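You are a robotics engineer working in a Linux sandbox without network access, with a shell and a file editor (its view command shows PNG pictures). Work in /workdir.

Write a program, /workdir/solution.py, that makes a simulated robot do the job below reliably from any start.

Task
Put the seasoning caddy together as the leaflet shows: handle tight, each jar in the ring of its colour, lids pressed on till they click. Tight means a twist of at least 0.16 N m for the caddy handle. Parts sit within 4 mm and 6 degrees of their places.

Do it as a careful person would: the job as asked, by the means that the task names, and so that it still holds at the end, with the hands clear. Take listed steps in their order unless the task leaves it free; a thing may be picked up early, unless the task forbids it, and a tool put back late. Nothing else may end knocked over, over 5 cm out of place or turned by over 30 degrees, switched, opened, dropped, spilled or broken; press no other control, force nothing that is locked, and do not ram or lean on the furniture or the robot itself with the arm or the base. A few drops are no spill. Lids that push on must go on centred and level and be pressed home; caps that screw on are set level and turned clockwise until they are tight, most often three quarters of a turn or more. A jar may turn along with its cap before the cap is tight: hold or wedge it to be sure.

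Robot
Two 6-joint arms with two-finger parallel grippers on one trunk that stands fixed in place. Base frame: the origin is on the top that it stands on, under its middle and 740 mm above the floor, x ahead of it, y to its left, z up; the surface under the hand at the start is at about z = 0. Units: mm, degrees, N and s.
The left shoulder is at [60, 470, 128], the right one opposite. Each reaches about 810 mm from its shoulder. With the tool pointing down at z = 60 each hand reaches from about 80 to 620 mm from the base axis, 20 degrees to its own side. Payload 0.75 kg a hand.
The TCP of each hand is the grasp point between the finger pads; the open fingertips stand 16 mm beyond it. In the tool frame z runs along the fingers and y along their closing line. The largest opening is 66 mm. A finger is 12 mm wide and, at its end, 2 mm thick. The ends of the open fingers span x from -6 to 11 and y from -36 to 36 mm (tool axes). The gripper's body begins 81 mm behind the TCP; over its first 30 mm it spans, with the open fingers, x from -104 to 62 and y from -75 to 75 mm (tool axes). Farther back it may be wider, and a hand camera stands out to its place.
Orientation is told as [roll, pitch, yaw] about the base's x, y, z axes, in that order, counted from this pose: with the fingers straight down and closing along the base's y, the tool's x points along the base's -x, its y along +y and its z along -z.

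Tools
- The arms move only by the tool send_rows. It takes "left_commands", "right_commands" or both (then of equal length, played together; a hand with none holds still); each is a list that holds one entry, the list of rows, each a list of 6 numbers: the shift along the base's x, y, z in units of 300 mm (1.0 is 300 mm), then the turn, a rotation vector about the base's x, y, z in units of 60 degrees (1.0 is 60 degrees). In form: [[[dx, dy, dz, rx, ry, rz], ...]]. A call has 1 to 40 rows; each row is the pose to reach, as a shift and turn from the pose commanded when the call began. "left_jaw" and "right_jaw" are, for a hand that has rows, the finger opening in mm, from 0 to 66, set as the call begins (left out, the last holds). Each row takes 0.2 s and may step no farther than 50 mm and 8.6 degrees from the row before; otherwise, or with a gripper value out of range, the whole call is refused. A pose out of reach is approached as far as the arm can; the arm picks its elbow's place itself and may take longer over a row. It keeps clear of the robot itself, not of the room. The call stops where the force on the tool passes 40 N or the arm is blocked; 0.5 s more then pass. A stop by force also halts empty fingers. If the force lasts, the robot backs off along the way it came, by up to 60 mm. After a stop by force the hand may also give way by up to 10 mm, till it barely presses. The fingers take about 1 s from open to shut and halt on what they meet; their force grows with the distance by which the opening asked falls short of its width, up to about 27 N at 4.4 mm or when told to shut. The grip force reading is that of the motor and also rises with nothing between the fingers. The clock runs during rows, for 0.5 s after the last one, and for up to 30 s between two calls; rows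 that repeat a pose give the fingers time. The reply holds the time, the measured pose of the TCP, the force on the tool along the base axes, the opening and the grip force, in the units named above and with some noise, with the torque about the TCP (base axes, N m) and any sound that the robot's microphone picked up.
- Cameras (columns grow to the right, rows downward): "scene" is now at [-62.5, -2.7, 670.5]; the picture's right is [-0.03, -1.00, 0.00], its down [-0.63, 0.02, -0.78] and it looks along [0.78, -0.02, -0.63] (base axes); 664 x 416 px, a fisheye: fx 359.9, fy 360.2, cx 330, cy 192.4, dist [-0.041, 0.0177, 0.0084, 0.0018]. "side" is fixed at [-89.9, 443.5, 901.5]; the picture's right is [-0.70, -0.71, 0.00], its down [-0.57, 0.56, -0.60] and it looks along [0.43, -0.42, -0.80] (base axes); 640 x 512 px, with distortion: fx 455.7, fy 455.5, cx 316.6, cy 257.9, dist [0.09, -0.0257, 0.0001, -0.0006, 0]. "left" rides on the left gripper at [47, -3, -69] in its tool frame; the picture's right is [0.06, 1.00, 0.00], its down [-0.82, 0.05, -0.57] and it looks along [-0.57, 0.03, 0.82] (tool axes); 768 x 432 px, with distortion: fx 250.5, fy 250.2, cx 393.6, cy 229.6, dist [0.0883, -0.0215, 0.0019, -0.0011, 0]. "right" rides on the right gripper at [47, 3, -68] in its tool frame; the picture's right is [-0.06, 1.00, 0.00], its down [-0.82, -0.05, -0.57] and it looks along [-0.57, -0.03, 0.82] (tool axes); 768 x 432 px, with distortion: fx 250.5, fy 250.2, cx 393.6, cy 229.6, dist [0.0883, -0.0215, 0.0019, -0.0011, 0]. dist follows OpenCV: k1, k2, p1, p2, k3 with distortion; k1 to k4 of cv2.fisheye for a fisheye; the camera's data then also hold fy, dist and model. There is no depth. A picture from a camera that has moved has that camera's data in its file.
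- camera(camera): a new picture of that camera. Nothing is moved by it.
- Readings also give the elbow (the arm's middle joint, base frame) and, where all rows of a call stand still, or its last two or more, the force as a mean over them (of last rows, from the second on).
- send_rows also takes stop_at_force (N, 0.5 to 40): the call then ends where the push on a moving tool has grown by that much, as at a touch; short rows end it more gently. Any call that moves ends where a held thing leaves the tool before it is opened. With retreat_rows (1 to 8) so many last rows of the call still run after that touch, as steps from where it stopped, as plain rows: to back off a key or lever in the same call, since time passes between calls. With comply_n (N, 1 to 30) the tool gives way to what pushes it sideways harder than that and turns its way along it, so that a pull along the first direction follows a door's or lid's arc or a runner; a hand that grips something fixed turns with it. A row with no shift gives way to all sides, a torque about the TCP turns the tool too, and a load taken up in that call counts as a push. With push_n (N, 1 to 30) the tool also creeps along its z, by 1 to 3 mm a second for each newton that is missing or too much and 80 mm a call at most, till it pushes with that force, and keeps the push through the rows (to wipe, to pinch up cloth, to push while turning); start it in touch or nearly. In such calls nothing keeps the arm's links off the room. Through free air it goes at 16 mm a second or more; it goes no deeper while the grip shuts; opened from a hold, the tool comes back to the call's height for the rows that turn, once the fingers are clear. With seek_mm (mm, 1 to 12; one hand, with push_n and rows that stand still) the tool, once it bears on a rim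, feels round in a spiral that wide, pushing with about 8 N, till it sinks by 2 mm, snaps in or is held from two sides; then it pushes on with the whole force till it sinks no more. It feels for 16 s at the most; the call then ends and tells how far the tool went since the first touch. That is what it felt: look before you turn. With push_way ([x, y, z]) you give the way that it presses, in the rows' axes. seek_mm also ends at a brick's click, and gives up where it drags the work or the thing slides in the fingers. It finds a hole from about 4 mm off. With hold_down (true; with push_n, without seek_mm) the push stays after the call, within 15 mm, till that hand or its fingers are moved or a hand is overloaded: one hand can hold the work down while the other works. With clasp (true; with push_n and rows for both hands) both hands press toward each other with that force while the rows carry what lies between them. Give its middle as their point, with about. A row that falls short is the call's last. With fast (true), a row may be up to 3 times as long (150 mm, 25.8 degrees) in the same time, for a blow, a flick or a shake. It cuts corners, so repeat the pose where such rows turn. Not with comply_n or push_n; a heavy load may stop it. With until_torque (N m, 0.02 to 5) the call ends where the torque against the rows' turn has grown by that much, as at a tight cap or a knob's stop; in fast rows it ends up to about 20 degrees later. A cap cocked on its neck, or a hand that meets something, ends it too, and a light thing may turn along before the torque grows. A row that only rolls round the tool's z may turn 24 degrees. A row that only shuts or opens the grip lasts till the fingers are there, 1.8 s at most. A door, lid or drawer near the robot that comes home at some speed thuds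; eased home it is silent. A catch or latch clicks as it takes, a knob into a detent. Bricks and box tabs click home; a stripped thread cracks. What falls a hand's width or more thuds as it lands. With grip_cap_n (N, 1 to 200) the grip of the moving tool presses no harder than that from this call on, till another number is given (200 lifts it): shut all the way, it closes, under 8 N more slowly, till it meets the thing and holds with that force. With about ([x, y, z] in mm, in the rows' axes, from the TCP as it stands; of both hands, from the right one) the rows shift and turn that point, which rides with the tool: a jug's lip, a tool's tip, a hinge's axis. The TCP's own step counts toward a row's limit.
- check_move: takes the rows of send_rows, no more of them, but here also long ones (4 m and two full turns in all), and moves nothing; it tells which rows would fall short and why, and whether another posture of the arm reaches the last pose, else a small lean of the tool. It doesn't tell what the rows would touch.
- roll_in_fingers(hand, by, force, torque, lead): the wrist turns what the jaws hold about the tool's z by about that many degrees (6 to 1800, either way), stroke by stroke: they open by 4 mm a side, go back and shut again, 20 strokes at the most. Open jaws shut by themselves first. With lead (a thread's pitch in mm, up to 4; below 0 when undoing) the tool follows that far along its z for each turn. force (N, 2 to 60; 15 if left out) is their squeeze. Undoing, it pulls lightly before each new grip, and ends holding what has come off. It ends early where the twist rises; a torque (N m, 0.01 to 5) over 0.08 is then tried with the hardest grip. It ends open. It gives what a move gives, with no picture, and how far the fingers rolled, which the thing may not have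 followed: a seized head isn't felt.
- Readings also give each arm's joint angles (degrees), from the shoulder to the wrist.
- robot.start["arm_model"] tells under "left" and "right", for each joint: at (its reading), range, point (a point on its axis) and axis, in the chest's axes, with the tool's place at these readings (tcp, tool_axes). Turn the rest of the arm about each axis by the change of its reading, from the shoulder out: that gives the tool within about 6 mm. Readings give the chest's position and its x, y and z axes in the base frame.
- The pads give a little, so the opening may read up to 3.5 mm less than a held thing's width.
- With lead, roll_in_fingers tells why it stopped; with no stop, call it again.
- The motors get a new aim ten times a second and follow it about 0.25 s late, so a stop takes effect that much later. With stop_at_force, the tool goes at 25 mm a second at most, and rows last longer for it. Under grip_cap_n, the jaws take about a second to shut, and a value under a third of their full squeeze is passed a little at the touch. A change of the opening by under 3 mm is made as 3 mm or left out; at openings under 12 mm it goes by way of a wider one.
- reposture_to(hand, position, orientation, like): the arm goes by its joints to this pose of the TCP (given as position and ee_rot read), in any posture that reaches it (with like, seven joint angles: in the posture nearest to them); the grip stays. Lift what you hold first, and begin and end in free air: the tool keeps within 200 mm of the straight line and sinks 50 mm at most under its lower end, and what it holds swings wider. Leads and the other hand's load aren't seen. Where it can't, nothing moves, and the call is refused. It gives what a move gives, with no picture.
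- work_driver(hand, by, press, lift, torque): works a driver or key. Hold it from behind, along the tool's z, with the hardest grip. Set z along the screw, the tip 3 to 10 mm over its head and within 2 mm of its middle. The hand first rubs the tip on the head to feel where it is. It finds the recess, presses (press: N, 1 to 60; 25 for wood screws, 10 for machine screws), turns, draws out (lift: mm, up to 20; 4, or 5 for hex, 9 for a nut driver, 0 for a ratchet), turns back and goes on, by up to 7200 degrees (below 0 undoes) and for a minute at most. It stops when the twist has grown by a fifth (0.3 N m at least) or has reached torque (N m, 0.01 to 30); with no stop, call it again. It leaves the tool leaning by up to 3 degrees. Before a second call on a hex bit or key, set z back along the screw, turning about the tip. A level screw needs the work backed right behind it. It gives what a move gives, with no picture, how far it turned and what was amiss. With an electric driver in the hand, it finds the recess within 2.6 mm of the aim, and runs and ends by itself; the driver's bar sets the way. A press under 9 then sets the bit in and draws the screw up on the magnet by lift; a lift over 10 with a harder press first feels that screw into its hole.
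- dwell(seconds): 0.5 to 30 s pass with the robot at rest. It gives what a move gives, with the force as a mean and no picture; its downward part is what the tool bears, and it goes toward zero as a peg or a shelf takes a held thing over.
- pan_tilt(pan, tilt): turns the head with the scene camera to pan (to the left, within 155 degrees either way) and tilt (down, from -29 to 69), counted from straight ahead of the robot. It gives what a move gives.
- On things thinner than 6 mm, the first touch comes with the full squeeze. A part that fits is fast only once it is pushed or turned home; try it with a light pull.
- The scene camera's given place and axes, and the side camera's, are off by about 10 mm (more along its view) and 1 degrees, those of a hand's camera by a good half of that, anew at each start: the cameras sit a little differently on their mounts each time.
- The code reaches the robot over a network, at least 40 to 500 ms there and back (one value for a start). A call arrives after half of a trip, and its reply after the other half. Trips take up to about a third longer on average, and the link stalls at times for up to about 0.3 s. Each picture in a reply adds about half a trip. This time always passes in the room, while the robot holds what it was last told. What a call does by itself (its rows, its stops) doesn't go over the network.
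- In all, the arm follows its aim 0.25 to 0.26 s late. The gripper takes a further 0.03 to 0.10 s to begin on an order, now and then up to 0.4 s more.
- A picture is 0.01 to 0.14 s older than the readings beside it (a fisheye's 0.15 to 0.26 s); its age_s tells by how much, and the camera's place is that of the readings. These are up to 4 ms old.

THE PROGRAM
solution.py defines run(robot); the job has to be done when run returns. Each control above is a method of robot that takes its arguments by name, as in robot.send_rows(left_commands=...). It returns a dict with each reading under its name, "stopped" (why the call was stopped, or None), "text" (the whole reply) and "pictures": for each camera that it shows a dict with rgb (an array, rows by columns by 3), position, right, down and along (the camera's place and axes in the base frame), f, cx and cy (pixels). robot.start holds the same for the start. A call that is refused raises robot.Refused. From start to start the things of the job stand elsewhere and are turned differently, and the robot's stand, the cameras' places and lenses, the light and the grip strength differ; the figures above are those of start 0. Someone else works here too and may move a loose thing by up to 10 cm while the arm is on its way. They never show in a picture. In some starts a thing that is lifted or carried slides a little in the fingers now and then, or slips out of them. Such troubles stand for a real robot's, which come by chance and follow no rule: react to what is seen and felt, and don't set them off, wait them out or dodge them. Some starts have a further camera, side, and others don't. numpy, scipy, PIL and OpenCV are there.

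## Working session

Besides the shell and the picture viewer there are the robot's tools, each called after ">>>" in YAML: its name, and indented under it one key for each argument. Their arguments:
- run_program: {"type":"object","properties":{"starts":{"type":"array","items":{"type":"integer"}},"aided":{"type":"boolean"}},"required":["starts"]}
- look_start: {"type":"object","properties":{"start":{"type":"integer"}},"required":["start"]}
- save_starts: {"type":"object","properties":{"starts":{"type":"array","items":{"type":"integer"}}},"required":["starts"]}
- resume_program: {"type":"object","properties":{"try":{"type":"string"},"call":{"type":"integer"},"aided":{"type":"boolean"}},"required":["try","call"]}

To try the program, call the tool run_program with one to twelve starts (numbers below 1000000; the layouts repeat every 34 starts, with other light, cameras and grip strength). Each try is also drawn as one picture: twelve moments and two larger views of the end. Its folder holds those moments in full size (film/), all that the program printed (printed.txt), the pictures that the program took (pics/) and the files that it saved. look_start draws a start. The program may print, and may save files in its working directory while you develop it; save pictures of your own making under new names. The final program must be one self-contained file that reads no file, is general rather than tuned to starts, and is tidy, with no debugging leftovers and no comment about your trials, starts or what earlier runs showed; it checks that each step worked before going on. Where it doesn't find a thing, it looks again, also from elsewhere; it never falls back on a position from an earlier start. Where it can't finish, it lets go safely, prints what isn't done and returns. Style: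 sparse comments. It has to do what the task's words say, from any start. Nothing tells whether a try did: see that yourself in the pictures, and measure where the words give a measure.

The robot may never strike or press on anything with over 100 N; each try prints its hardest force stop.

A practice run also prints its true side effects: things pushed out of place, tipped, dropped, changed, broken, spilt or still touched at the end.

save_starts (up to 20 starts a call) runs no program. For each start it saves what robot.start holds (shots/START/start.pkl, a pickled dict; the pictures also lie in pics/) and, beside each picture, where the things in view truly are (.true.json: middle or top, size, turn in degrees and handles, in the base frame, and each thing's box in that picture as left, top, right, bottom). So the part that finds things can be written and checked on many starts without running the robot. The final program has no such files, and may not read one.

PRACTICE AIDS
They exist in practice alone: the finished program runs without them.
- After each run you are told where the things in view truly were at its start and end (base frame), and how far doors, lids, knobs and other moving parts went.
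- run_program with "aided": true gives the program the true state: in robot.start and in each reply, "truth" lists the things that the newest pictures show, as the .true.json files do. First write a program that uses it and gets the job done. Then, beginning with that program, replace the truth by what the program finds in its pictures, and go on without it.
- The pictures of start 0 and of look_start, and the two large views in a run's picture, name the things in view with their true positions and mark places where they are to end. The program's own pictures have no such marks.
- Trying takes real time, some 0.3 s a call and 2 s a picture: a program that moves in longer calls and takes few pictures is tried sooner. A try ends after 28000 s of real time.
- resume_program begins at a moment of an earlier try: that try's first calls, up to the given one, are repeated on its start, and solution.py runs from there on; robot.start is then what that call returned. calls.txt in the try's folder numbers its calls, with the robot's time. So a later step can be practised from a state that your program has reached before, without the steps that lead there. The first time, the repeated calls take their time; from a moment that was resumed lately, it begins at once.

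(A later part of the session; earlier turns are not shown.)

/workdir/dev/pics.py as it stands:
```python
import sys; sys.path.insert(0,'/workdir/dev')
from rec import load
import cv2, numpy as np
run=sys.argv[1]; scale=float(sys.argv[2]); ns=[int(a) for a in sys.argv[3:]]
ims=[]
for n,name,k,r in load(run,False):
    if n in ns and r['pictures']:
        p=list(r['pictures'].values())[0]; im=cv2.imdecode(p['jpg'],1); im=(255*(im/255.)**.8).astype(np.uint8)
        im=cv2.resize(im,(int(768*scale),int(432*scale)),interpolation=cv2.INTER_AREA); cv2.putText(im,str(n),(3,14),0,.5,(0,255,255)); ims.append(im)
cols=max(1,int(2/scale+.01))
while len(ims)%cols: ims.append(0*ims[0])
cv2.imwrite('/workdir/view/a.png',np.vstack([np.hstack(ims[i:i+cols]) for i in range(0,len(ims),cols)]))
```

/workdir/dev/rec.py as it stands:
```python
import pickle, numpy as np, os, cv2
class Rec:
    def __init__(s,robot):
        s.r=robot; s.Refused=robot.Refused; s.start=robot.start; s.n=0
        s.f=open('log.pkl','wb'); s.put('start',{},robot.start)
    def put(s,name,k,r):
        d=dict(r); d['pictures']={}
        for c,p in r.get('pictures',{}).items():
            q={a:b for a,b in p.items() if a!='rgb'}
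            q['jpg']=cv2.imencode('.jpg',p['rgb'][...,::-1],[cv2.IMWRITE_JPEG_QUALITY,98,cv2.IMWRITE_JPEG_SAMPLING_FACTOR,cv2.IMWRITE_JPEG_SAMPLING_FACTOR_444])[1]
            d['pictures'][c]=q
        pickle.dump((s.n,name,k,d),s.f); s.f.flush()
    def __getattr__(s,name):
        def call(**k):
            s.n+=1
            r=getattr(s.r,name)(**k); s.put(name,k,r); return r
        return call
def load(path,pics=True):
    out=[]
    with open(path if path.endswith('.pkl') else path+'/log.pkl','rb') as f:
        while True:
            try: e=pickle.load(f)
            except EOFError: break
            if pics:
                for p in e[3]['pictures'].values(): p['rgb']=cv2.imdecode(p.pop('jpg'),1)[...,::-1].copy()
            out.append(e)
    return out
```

```bash
cd /workdir && ls runs/015_start5 | head -40 | tr '\n' ' ' && grep -v "travel" runs/015_start5/out.txt | cut -c1-150 | head -90
```

```text
arm.txt calls.txt film film.png log.pkl out.txt ov_0235_spot.jpg ov_0244_caddy.jpg ov_0244_load.jpg ov_0279_load.jpg ov_0314_load.jpg ov_0351_load.jpg ov_0388_load.jpg ov_0423_load.jpg pics printed.txt probe.pkl solution.py 233 find_large plate 0.76 [3.8 -3.2 0 0 0 2.5]
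233 plan jar [286 -386 42.5] 0.44 right hold 4 cost 0.00 0.00 0.00 to [262 -177 16.0] True
235   spot jar 0.77 [-0.3 0.4 0.5 0.9 0.4 0]
237     arrive [-1.0 0.4 0.9] 1.11
238     arrive [-0.4 -2.0 1.2] 2.02
239     arrive [0 -0.8 -0.8] 0.82
241   closed 51.60 [-0.8 0.4 0.8 -0.2 0.1 0]
242 tool [0 1.0 0 1.0 0 0 0 0 -1.0] [262 -177 16.0]
244   load 51.60 [0.5 0.5] [0.1 -0.5 0.3 -0.2 -0.1 -0.1] [0.2 -0.1 1.4 0.9 -9.6 1.2]
244   caddy 0.87 178 [0.1 -0.1 -0.1 0 0 -0.1]
249 probe [0.4 -0.8 2.9 0.9] [0.8 -1.5 1.1 1.6] [1.0 -1.4 -0.8 1.4] [1.3 -0.9 -2.3 1.7] [1.2 -0.2 -3.0 4.9]
253 probe [-2.2 -2.1 5.7 1.6] [-2.2 -2.0 1.7 2.2] [-1.8 -1.1 -2.5 1.3] [-1.2 -0.6 -5.0 7.4]
257 probe [1.7 1.4 5.5 1.0] [1.4 1.3 1.0 1.2] [1.3 1.8 -2.6 4.1] [0.7 2.2 -4.5 10.3]
260 probe [2.8 0.1 2.3 1.1] [2.7 0.3 -1.2 2.9] [1.8 1.1 -2.0 9.0]
264 probe [-0.9 2.2 3.1 0] [-0.4 2.8 -0.4 0.2] [0.7 4.0 -3.6 2.1] [0.5 4.6 -3.9 7.5]
268 probe [1.9 -1.0 5.1 1.5] [1.8 -1.5 1.1 1.5] [1.7 -2.0 -1.8 2.2] [0.5 -1.5 -3.7 7.5]
272 probe [2.1 -2.8 2.8 0.4] [2.4 -2.6 0.8 1.4] [1.7 -2.2 -2.7 1.4] [1.0 -1.7 -3.4 6.9]
277 probe [0.2 -1.1 3.9 0.8] [-0.6 -0.5 0.9 1.2] [-1.5 0.1 -1.6 1.0] [-1.5 0.2 -3.7 2.1] [-1.2 0.8 -5.0 6.2]
279   load 51.60 [0.5 0.6] [0.1 0 -0.3 0.5 -0.1 0.8] [0.4 0.1 -1.9 -1.2 9.3 -0.1]
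283 probe [2.4 -2.2 6.3 3.1] [2.3 -2.0 2.9 1.2] [2.1 -2.2 -1.1 2.2] [1.8 -1.3 -2.4 7.0]
287 probe [-2.6 -0.4 3.1 1.6] [-2.5 -0.5 -0.6 1.9] [-1.8 -0.4 -3.6 2.1] [-1.7 -0.3 -4.9 9.5]
291 probe [-1.0 -1.0 2.9 1.0] [-0.7 -0.9 -1.0 2.1] [-0.6 -0.3 -3.8 2.3] [-0.2 0 -5.1 7.9]
296 probe [-0.5 -0.7 2.7 -0.9] [0.8 0.5 1.1 1.7] [1.2 1.2 -1.3 1.6] [1.3 1.8 -2.5 3.9] [1.2 1.8 -2.6 4.6]
300 probe [1.3 -0.5 4.6 0.8] [1.9 -0.1 1.3 0.8] [2.0 0.1 -1.8 0.9] [2.0 1.0 -2.5 7.1]
304 probe [2.5 4.4 6.1 1.5] [2.2 4.2 2.4 2.5] [1.9 3.8 -1.9 1.9] [0.6 5.2 -4.3 8.8]
308 probe [0.7 0.3 3.5 1.0] [1.7 0.3 0.1 1.6] [1.8 1.3 -2.4 3.4] [1.3 1.7 -2.8 7.1]
312 probe [1.5 -0.6 4.7 2.1] [2.5 -0.9 0.2 1.1] [1.9 0 -2.4 5.7] [0.8 1.0 -5.3 8.2]
314   load 51.60 [0.5 0.6] [-0.5 0 0.2 0.9 -0.3 1.4] [0.1 -0.2 -2.2 -1.0 11.8 0.2]
319 probe [-2.1 2.8 4.0 1.6] [-1.5 3.3 1.9 1.8] [-1.2 3.5 -0.5 1.2] [-0.8 3.6 -3.7 1.9] [-0.8 3.8 -4.7 6.1]
324 probe [1.5 -0.8 3.8 0.6] [1.3 -1.2 1.0 1.9] [1.2 -1.7 -1.1 0.7] [0.6 -2.0 -2.6 3.5] [0.1 -1.7 -3.1 5.0]
328 probe [-0.3 0.9 6.6 1.8] [-0.5 0.4 2.2 1.1] [-1.4 0.9 -2.6 2.0] [-1.7 1.3 -5.3 8.4]
332 probe [1.0 0.2 2.2 1.0] [1.3 0.5 -0.9 2.3] [1.1 1.7 -1.8 5.8] [1.3 2.4 -2.7 7.8]
337 probe [0.3 -1.6 5.8 1.3] [1.1 -1.0 2.7 2.6] [1.5 -0.5 -0.5 0.9] [1.7 0.9 -2.6 3.0] [0.5 2.1 -5.2 6.6]
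341 probe [1.1 -0.7 2.6 1.3] [1.8 -1.7 -0.8 1.9] [1.4 -1.8 -3.1 3.9] [0.6 -1.3 -3.7 7.7]
345 probe [-0.5 0.9 4.0 1.1] [-0.5 0.9 -0.1 1.6] [0.4 2.1 -3.4 1.8] [0.7 2.2 -5.0 7.7]
349 probe [-0.8 2.4 3.4 2.5] [-1.2 1.2 -0.2 1.6] [-1.2 1.3 -2.9 2.0] [-1.1 1.2 -5.2 6.8]
351   load 51.60 [0.5 0.6] [-0.6 0 0.3 1.1 -0.5 1.8] [0 -0.1 -2.2 0 12.1 0]
356 probe [-2.8 2.4 5.1 1.6] [-2.7 2.5 2.1 1.3] [-3.1 2.7 -1.1 0.8] [-2.6 2.8 -4.6 1.3] [-2.8 3.3 -5.1 9.6]
359 probe [1.2 -0.4 3.4 1.2] [1.6 -1.0 0.5 2.5] [1.8 -1.4 -0.9 8.0]
363 probe [3.9 -2.8 4.6 1.3] [3.8 -3.0 1.6 1.0] [4.1 -3.2 -0.2 5.7] [4.3 -2.1 -0.2 8.3]
368 probe [0.8 -2.9 3.0 1.0] [0.2 -3.8 0.5 0.9] [-0.4 -4.4 -2.8 1.3] [-1.3 -4.3 -5.0 0.7] [-1.3 -3.4 -6.2 7.7]
373 probe [-1.9 1.8 3.8 1.8] [-2.0 2.1 1.0 1.0] [-1.5 3.0 -1.3 1.7] [-1.3 3.3 -3.6 1.9] [-1.0 3.5 -4.6 5.9]
378 probe [-0.5 -2.3 5.3 1.2] [0 -2.0 2.3 1.8] [0 -1.7 -0.9 1.9] [-0.1 -2.0 -2.7 1.8] [-0.4 -1.8 -3.0 4.5]
382 probe [-1.8 -0.1 4.4 2.1] [-2.1 -0.5 1.3 1.3] [-2.8 -1.7 -2.5 1.0] [-3.0 -2.4 -5.9 7.1]
386 probe [-2.2 -1.4 3.5 1.3] [-2.0 -0.9 0.3 1.5] [-1.4 0.2 -3.1 1.6] [-1.3 0.8 -5.4 6.6]
388   load 51.60 [0.5 0.6] [0.5 0.4 -0.8 0.2 -0.6 0.5] [4.2 0.1 13.6 -1.5 3.7 -1.7]
392 probe [0.3 1.2 3.2 1.8] [0.4 1.8 0 2.5] [-0.4 3.5 -3.2 3.6] [-0.2 4.3 -4.5 7.4]
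396 probe [-0.1 2.7 4.5 1.7] [0.5 2.2 0.6 0.3] [0.8 3.0 -2.7 4.1] [0.7 3.9 -3.5 7.2]
400 probe [-1.3 -2.7 3.6 0.7] [-1.2 -2.8 -1.1 1.3] [-1.2 -2.7 -6.1 3.4] [-0.8 -2.1 -6.3 9.9]
404 probe [-0.5 2.0 3.4 1.7] [-0.3 2.5 0.3 1.6] [-0.3 2.6 -3.7 1.9] [-0.1 3.3 -5.0 9.1]
409 probe [-0.3 2.9 2.6 1.5] [-0.1 2.9 -0.5 1.3] [-0.1 2.3 -3.5 1.9] [0 2.4 -5.0 4.6] [0 2.6 -5.0 8.0]
413 probe [2.0 -0.3 6.2 1.6] [2.4 0.1 1.9 1.3] [1.9 -0.1 -2.0 1.2] [1.4 0.7 -2.8 7.5]
417 probe [0.7 2.4 4.9 0.6] [0.8 2.4 0.9 1.6] [0.8 3.0 -3.5 1.1] [0.4 3.6 -5.0 8.6]
421 probe [1.0 -0.5 3.5 1.7] [1.2 -0.6 1.4 1.1] [2.0 -0.2 -1.9 1.3] [1.9 0.3 -2.4 8.8]
423   load 51.60 [0.5 0.5] [-0.1 -0.1 0 1.0 -0.7 1.5] [1.4 -0.3 -2.7 -1.4 8.9 -0.5]
428 probe [1.4 0.1 3.6 0.4] [1.4 0 1.5 2.2] [1.8 0.1 -0.7 0.9] [1.5 0.3 -2.4 1.8] [0.3 -0.3 -5.6 1.7]
433 probe [1.8 -0.3 3.5 1.0] [1.1 0.1 0.5 1.7] [0.4 -0.2 -1.8 1.6] [0.3 -0.3 -3.5 0.4] [-0.4 -0.9 -5.6 1.3]
438 probe [-4.9 2.0 3.2 1.3] [-4.5 2.8 1.4 1.5] [-4.1 3.5 -1.2 1.3] [-3.2 4.8 -3.2 1.8] [-3.0 5.3 -4.9 4.9]
442 probe [1.9 3.5 5.4 1.4] [2.3 2.9 2.4 1.8] [2.5 2.8 -0.9 2.5] [2.7 3.9 -1.0 8.4]
447 probe [1.1 0.3 4.4 1.2] [1.1 0.1 0.6 1.9] [0.6 1.2 -2.2 3.4] [0 2.4 -3.8 5.0] [-0.2 2.4 -4.8 8.1]
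452 probe [-0.5 3.1 3.5 1.2] [-0.2 3.4 1.3 1.2] [0.2 3.4 -0.5 1.0] [0.8 3.1 -2.4 3.1] [0.6 3.7 -2.9 8.1]
456 probe [-2.2 2.1 5.0 2.0] [-2.1 2.6 0.6 1.3] [-2.4 2.2 -3.4 1.5] [-2.0 2.1 -4.9 10.4]
459 probe [3.3 1.5 3.2 0.9] [3.7 1.5 -0.7 1.2] [3.9 3.7 -1.0 8.7]
459 mem 157 cpu 2.69
```

```bash
cd /workdir && python3 dev/pics.py runs/015_start5 1 235 244 && cp view/a.png view/b.png && python3 - <<'E'
import cv2,glob,numpy as np
fs=sorted(glob.glob('/workdir/runs/015_start5/film/*')); print(fs[-4:],[cv2.imread(f).shape for f in fs[-4:]])
import json
t=json.load(open(sorted(glob.glob('/workdir/shots/5/pics/*scene*.true.json'))[0]))
for e in (t if isinstance(t,list) else t.get('things',t)): 
    if any(k in e['name'] for k in ('sugar','lid','handle','plate')): print(e)
E
```

```text
['/workdir/runs/015_start5/film/08_357s.png', '/workdir/runs/015_start5/film/09_442s.png', '/workdir/runs/015_start5/film/10_573s.png', '/workdir/runs/015_start5/film/11_684s.png'] [(400, 640, 3), (400, 640, 3), (400, 640, 3), (400, 640, 3)]
{'name': 'jar holder plate', 'centre': [325.0, 110.0, 23.0], 'size': [186.0, 186.0, 26.0], 'yaw': -90.0, 'tilt': 0, 'foot_top_z': [10.0, 36.0], 'box': [208, 145, 301, 234]}
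{'name': 'sugar jar', 'centre': [288.0, -382.0, 43.0], 'size': [53.0, 53.0, 66.0], 'yaw': 77.0, 'tilt': 0, 'foot_top_z': [10.0, 76.0], 'box': [466, 153, 497, 188]}
{'name': 'caddy handle', 'centre': [492.0, 149.0, 12.0], 'size': [28.0, 28.0, 94.0], 'yaw': 141.0, 'tilt': 85, 'foot_top_z': [-9.0, 34.0], 'box': [222, 119, 252, 148]}
{'name': 'jar lid', 'centre': [251.0, -463.0, 23.0], 'size': [53.0, 53.0, 26.0], 'yaw': 5.0, 'tilt': 0, 'foot_top_z': [10.0, 36.0], 'box': [502, 178, 523, 198]}
```

View /workdir/view/b.png

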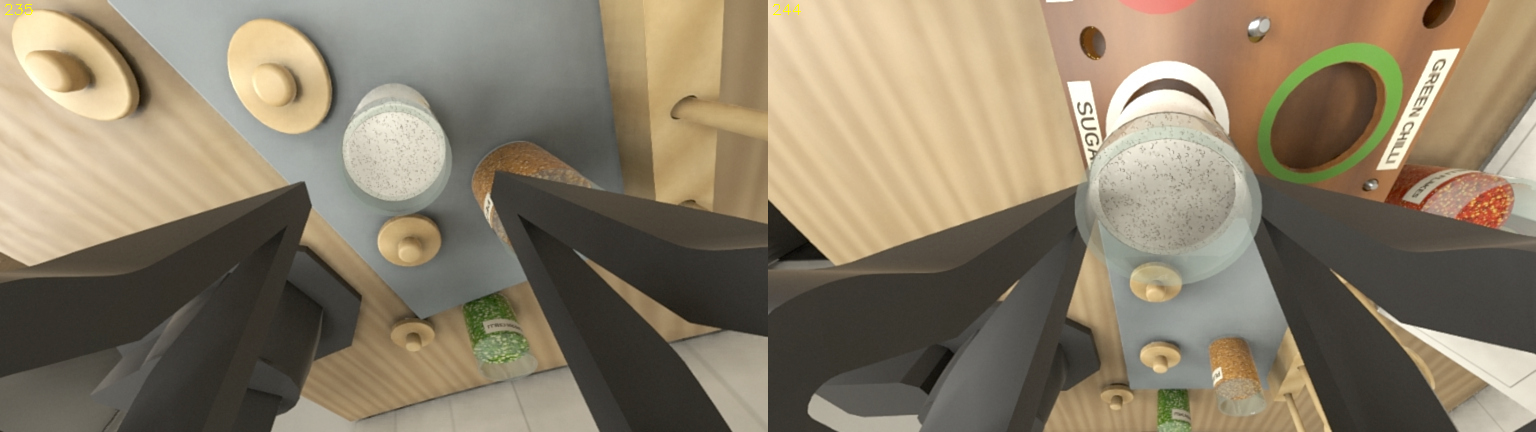

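```bash
cd /workdir && ls && wc -l src/*
```

```text
build.py
dev
mk.py
pics
runs
shots
solution.py
src
start0
view
  116 src/a_geom.py
  192 src/b_arm.py
  202 src/c_view.py
  154 src/d_shapes.py
   61 src/e_rig.py
   42 src/f_room.py
  110 src/g_cell.py
  138 src/h_find.py
  207 src/i_scout.py
  247 src/j_hands.py
   95 src/k_job.py
 1564 total
```

```bash
cd /workdir && cat src/a_geom.py src/b_arm.py
```

```text
"""Assembles the seasoning caddy: spacers, plate, handle, jars, lids, spoons. Units: mm, degrees."""
import functools
import itertools

import cv2
import numpy as np
from scipy.spatial.transform import Rotation

UP = np.array([0.0, 0.0, 1.0])
DOWNWARD = np.diag([-1.0, 1.0, -1.0])
CORNERS = np.array([(1, 1), (-1, 1), (-1, -1), (1, -1)], float)


class Retry(Exception):
    """A step went wrong in a way that a fresh look may mend."""


class GiveUp(Exception):
    """The job can't be finished."""


# ---------------------------------------------------------------- geometry

def norm(v, axis=-1):
    return np.sqrt(np.sum(np.square(v), axis=axis))


def unit(v):
    v = np.asarray(v, float)
    return v / (norm(v)[..., None] + 1e-12)


def wrap(angle, period=360.0):
    return (angle + period / 2) % period - period / 2


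def turn(vector):
    return Rotation.from_rotvec(vector, degrees=True).as_matrix()


def spin(axis, angle):
    """Rotation matrices about one coordinate axis."""
    angle = np.radians(angle)
    R = np.zeros(np.shape(angle) + (3, 3))
    i, j = (axis + 1) % 3, (axis + 2) % 3
    R[..., axis, axis] = 1
    R[..., i, i] = R[..., j, j] = np.cos(angle)
    R[..., j, i] = np.sin(angle)
    R[..., i, j] = -np.sin(angle)
    return R


def swing(a, b):
    """The shortest rotation vector that takes direction a to b."""
    axis = np.cross(a, b)
    if norm(axis) < 1e-9 and np.dot(a, b) < 0:
        return 180 * unit(np.cross(a, [0.6, 0.8, 0.0]))
    return unit(axis) * np.degrees(np.arctan2(norm(axis), np.dot(a, b)))


def pose(R=None, p=(0, 0, 0)):
    R = np.eye(3) if R is None else R
    T = np.zeros(np.broadcast_shapes(R.shape[:-2], np.shape(p)[:-1]) + (4, 4))
    T[..., :3, :3], T[..., :3, 3], T[..., 3, 3] = R, p, 1
    return T


def flat(x, y, z=0.0, yaw=0.0):
    return pose(spin(2, yaw), (x, y, z))


def inverse(T):
    R = np.swapaxes(T[..., :3, :3], -1, -2)
    return pose(R, -(R @ T[..., :3, 3:])[..., 0])


def carry(T, points):
    return np.asarray(points, float) @ np.swapaxes(T[..., :3, :3], -1, -2) + (
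        T[:3, 3] if T.ndim == 2 else T[..., None, :3, 3])


def shifted(T, shift):
    return pose(T[..., :3, :3], T[..., :3, 3] + shift)


def twist(T):
    return np.concatenate([T[..., :3, 3], Rotation.from_matrix(T[..., :3, :3]).as_rotvec(degrees=True)], -1)


def apart(A, B):
    """The shift and the rotation vector that take pose B to A."""
    return np.concatenate([A[..., :3, 3] - B[..., :3, 3], twist(A @ inverse(B))[..., 3:]], -1)


def untwist(x):
    x = np.asarray(x, float)
    return pose(turn(x[..., 3:]), x[..., :3])


def yaw_of(T):
    return np.degrees(np.arctan2(T[..., 1, 0] - T[..., 0, 1], T[..., 0, 0] + T[..., 1, 1]))


def bearing(v):
    return np.degrees(np.arctan2(v[..., 1], v[..., 0]))


def lean_of(T):
    return np.degrees(np.arccos(np.clip(T[..., 2, 2], -1, 1)))


def tool_turn(yaw, pitch=0.0, roll=0.0):
    """Fingers down; a positive pitch lowers the camera's side of the hand."""
    return spin(2, yaw) @ spin(1, -np.asarray(pitch, float)) @ spin(0, roll) @ DOWNWARD


# ---------------------------------------------------------------- arms

ELBOW_SET, UPPER_RISE, FOREARM, WRIST_TO_TCP = 59.55, 300.0, 300.0, 199.8
JOINT_LOW = np.array([-170.0, -100, 24, -100, 14, -167])
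JOINT_HIGH = np.array([170.0, 67, 174, 100, 122, 167])
JOINT_PLAY = np.array([0.25, 0.54, 0.47, 0.12, 0.13, 0.29])


def forward(q):
    """The tool's pose from the shoulder for joint angles q."""
    q = np.asarray(q, float)
    upper = spin(2, q[..., 0]) @ spin(1, q[..., 1])
    fore = upper @ spin(1, q[..., 2])
    R = fore @ spin(2, q[..., 3]) @ spin(1, q[..., 4]) @ spin(2, q[..., 5])
    return pose(R, upper @ [ELBOW_SET, 0, UPPER_RISE] + fore[..., 2] * FOREARM + R[..., 2] * WRIST_TO_TCP)


def backward(T):
    """Joint angles for poses from the shoulder; the elbow's is negative beyond reach."""
    wrist = T[..., :3, 3] - T[..., :3, 2] * WRIST_TO_TCP
    out, high = norm(wrist[..., :2]), wrist[..., 2]
    upper, bent = np.hypot(ELBOW_SET, UPPER_RISE), np.arctan2(ELBOW_SET, UPPER_RISE)
    cosine = (out ** 2 + high ** 2 - upper ** 2 - FOREARM ** 2) / (2 * upper * FOREARM)
    fold = np.arccos(np.clip(cosine, -1, 1))
    lift = np.arctan2(out, high) - np.arctan2(FOREARM * np.sin(fold), upper + FOREARM * np.cos(fold)) - bent
    q0, q1, q2 = bearing(wrist), np.degrees(lift), np.degrees(fold + bent)
    W = np.swapaxes(spin(2, q0) @ spin(1, q1 + q2), -1, -2) @ T[..., :3, :3]
    q5 = np.degrees(np.arctan2(W[..., 2, 1], -W[..., 2, 0]))
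    return np.stack([q0, q1, q2 - 500 * np.maximum(cosine - 1, 0), bearing(W[..., :3, 2]), lean_of(W), q5], -1)


def sag(q):
    """By how much the joints' aims must differ from q to bear the arm's weight."""
    upper, fore = np.sin(np.radians([q[..., 1] + 11.2, q[..., 1] + q[..., 2]]))
    tool = forward(q * [0, 1, 1, 1, 1, 1])[..., 0, 2]
    elbow = 0.55 * fore + 0.2 * tool
    return -np.stack([0 * tool, 0.85 * upper + elbow, elbow, 0 * tool, 0.3 * tool, 0 * tool], -1)


def straight(A, B, step=20.0, angle=6.0):
    """Poses along a straight line, without the first."""
    shift, rotation = B[:3, 3] - A[:3, 3], twist(B @ inverse(A))[3:]
    n = int(max(norm(shift) / step, norm(rotation) / angle)) + 1
    t = np.arange(1, n + 1)[:, None] / n
    return pose(turn(t * rotation) @ A[:3, :3], A[:3, 3] + t * shift)


class Arm:
    """One arm. Poses are true ones: the readings put right by the calibration."""

    SPREAD = np.array([0.8, 0.6, 0.6, 2.5, 2.5, 3.5, 5.0, 4.0, 6.0, 0.6, 0.6, 0.6,
                       1.5, 1.5, 0.5, 0.1, 0.1, 0.1])

    def __init__(self, robot, side):
        self.robot, self.side = robot, side
        start = robot.start
        self.shoulder = np.add(start["arm_model"][side]["point"][1], start["chest position"])
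        self.errors = np.zeros(18)  # joint offsets, camera mount, shoulder mount
        self.note(start)
        self.anchor()
        self.lens = inverse(self.read_pose(start)) @ camera_pose(start["pictures"][side])
        self.load, self.grip = None, None  # the thing held, and its pose in the tool's frame
        self.parked = False

    def read_pose(self, reply):
        R = Rotation.from_euler("xyz", reply[self.side + "_ee_rot"], degrees=True).as_matrix()
        return pose(R @ DOWNWARD, reply[self.side + "_position"])

    def note(self, reply):
        self.q = backward(shifted(self.read_pose(reply), -self.shoulder))
        self.width = reply[self.side + "_width"]
        self.force, self.clock = np.array(reply[self.side + "_contact_force"]), reply["clock"]  #DBG

    def tool_at(self, q, errors=None):
        errors = self.errors if errors is None else errors
        return shifted(untwist(errors[12:]) @ forward(q + errors[:6]), self.shoulder)

    def mount(self, errors=None):
        errors = self.errors if errors is None else errors
        return pose(turn(errors[9:12]) @ self.lens[:3, :3], self.lens[:3, 3] + errors[6:9])

    @property
    def tool(self):
        return self.tool_at(self.q)

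    def joints(self, T):
        q = backward(inverse(untwist(self.errors[12:])) @ shifted(T, -self.shoulder)) - self.errors[:6]
        q[..., 5] = wrap(q[..., 5])
        return q

    def slack(self, T):
        """How many degrees the tightest joint has to spare at these poses."""
        q = self.joints(T)
        return np.minimum(q - JOINT_LOW, JOINT_HIGH - q).min(-1)

    def within_reach(self, T, pull=0.0):
        """The pose, drawn toward the middle of the arm's range as far as needed, and then some."""
        out = (T[:3, 3] - self.shoulder) * [1, 1, 0]
        options = shifted(T, np.arange(0, 200, 5)[:, None] * unit(out) * np.sign(350 - norm(out)))
        return options[min(np.argmax(self.slack(options) > -1) + int(pull / 5), 39)]

    def route(self, A, B):
        """Poses from A to B by the joints, with a load kept as level as the arm allows."""
        ends = self.joints(np.array([A, B]))
        steps = np.abs(apart(*(self.tool_at(np.linspace(*ends, 13)[part]) for part in (slice(1, 13), slice(12)))))
        t = np.linspace(0, 1, int(12 * max(norm(steps[:, :3]).max() / 44, norm(steps[:, 3:]).max() / 7.6)) + 2)[1:, None]
        path = self.tool_at(ends[0] + t * (ends[1] - ends[0]))
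        if self.load:
            axes = path[:, :3, :3] @ self.grip[:3, 2]
            wanted = unit((1 - t) * (A[:3, :3] @ self.grip[:3, 2]) + t * axes[-1])
            righting = np.array([swing(a, b) for a, b in zip(axes, wanted)])
            for share in (1, 0.6, 0.3):
                level = pose(turn(share * righting) @ path[:, :3, :3], path[:, :3, 3])
                if self.slack(level).min() > -1.5:
                    return level
        return path

    def aims_for(self, joints):
        """The aims that lead through these joint angles, each joint aimed ahead by its friction band."""
        last, aims = self.q, [self.aim]
        lead = self.aim - last - sag(last)
        for q in joints:
            moves = np.abs(q - last) > 0.04
            lead = np.where(moves, np.sign(q - last) * JOINT_PLAY, lead)
            last = np.where(moves, q, last)
            aim = last + sag(last) + lead
            step = apart(forward(aim), forward(aims[-1]))
            aims += list(np.linspace(aims[-1], aim, int(max(norm(step[:3]) / 47, norm(step[3:]) / 8.2)) + 2)[1:])
        return np.array(aims[1:])

    def send(self, aims, jaw=None, learn=0.0, **options):
        """Plays the aims as rows. A share of the miss, in free air, is put down to the aim lying elsewhere."""
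        T, origin = forward(aims), forward(self.aim)
        rows = np.c_[(T[:, :3, 3] - origin[:3, 3]) / 300, twist(T @ inverse(origin))[:, 3:] / 60]
        options[self.side + "_commands"] = [rows.round(6).tolist()]
        if jaw is not None:
            options[self.side + "_jaw"] = float(np.clip(jaw, 0, 66))
        expected = self.q
        for middle in aims - sag(aims):
            expected = np.clip(expected, middle - JOINT_PLAY, middle + JOINT_PLAY)
        reply = self.robot.send_rows(**options)
        self.note(reply)
        self.aim = aims[-1] + learn * (self.q - expected)
        dbg(self.side, len(rows), 'learn', learn, 'miss', apart(forward(self.q), forward(expected)), 'dq', 10 * (self.q - expected), 'q', self.q, 'F', self.force, 'w', self.width, reply['stopped'] or '', to='arm')  #DBG
        if reply["stopped"] or "out of reach" in reply["text"] or "push_n" in options:
            self.anchor()
        return reply

    def anchor(self):
        """Takes up the aim anew after the robot has set it by itself."""
        self.aim = self.q + sag(self.q)

    def run(self, joints, jaw=None, learn=1.0, **options):
        if np.minimum(joints - JOINT_LOW, JOINT_HIGH - joints).min() < -6:
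            raise Retry("a pose is out of reach")
        aims = self.aims_for(joints)
        for part in np.array_split(aims, (len(aims) + 39) // 40):
            reply = self.send(part, jaw, learn, **options)
            if reply["stopped"] and "stop_at_force" not in options:
                raise Retry("the hand was stopped: " + reply["stopped"])
            if reply["stopped"]:
                break
        return reply

    def follow(self, path, **options):
        return self.run(self.joints(path), **options)

    def rise(self, height, step=15.0, **options):
        goal = self.within_reach(shifted(self.tool, height * UP))
        return self.follow(np.concatenate([straight(self.tool, goal, step), [goal]]), **options)

    def sink(self, depth, step=4.0, **options):
        goal = shifted(self.tool, -depth * UP)
        return self.follow(np.concatenate([straight(self.tool, goal, step), [goal]]), learn=0.0, **options)

    def set_jaw(self, width):
        return self.send(self.aim[None], width)

    def arrive(self, T, points, within, tries=4):
        """Comes down on a pose, always from the same side, till these points of the tool are true to it."""
        q = self.joints(T)
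        back = self.joints(shifted(T, 6 * UP)) - q
        back = np.where(back < 0, -1, 1) * np.maximum(np.abs(back), 0.15)
        for attempt in range(tries):
            self.run(q + back * np.array([1, 1, 0.5, 0, 0])[:, None], learn=0.6 if attempt else 1.0)
            miss = carry(self.tool, points) - carry(T, points)
            dbg('    arrive', miss.mean(0), norm(miss[:, :2]).max())  #DBG
            if norm(miss[:, :2]).max() < within * (1 + 0.15 * attempt) and np.abs(miss[:, 2]).max() < 3:
                break
        return miss.mean(0)
```

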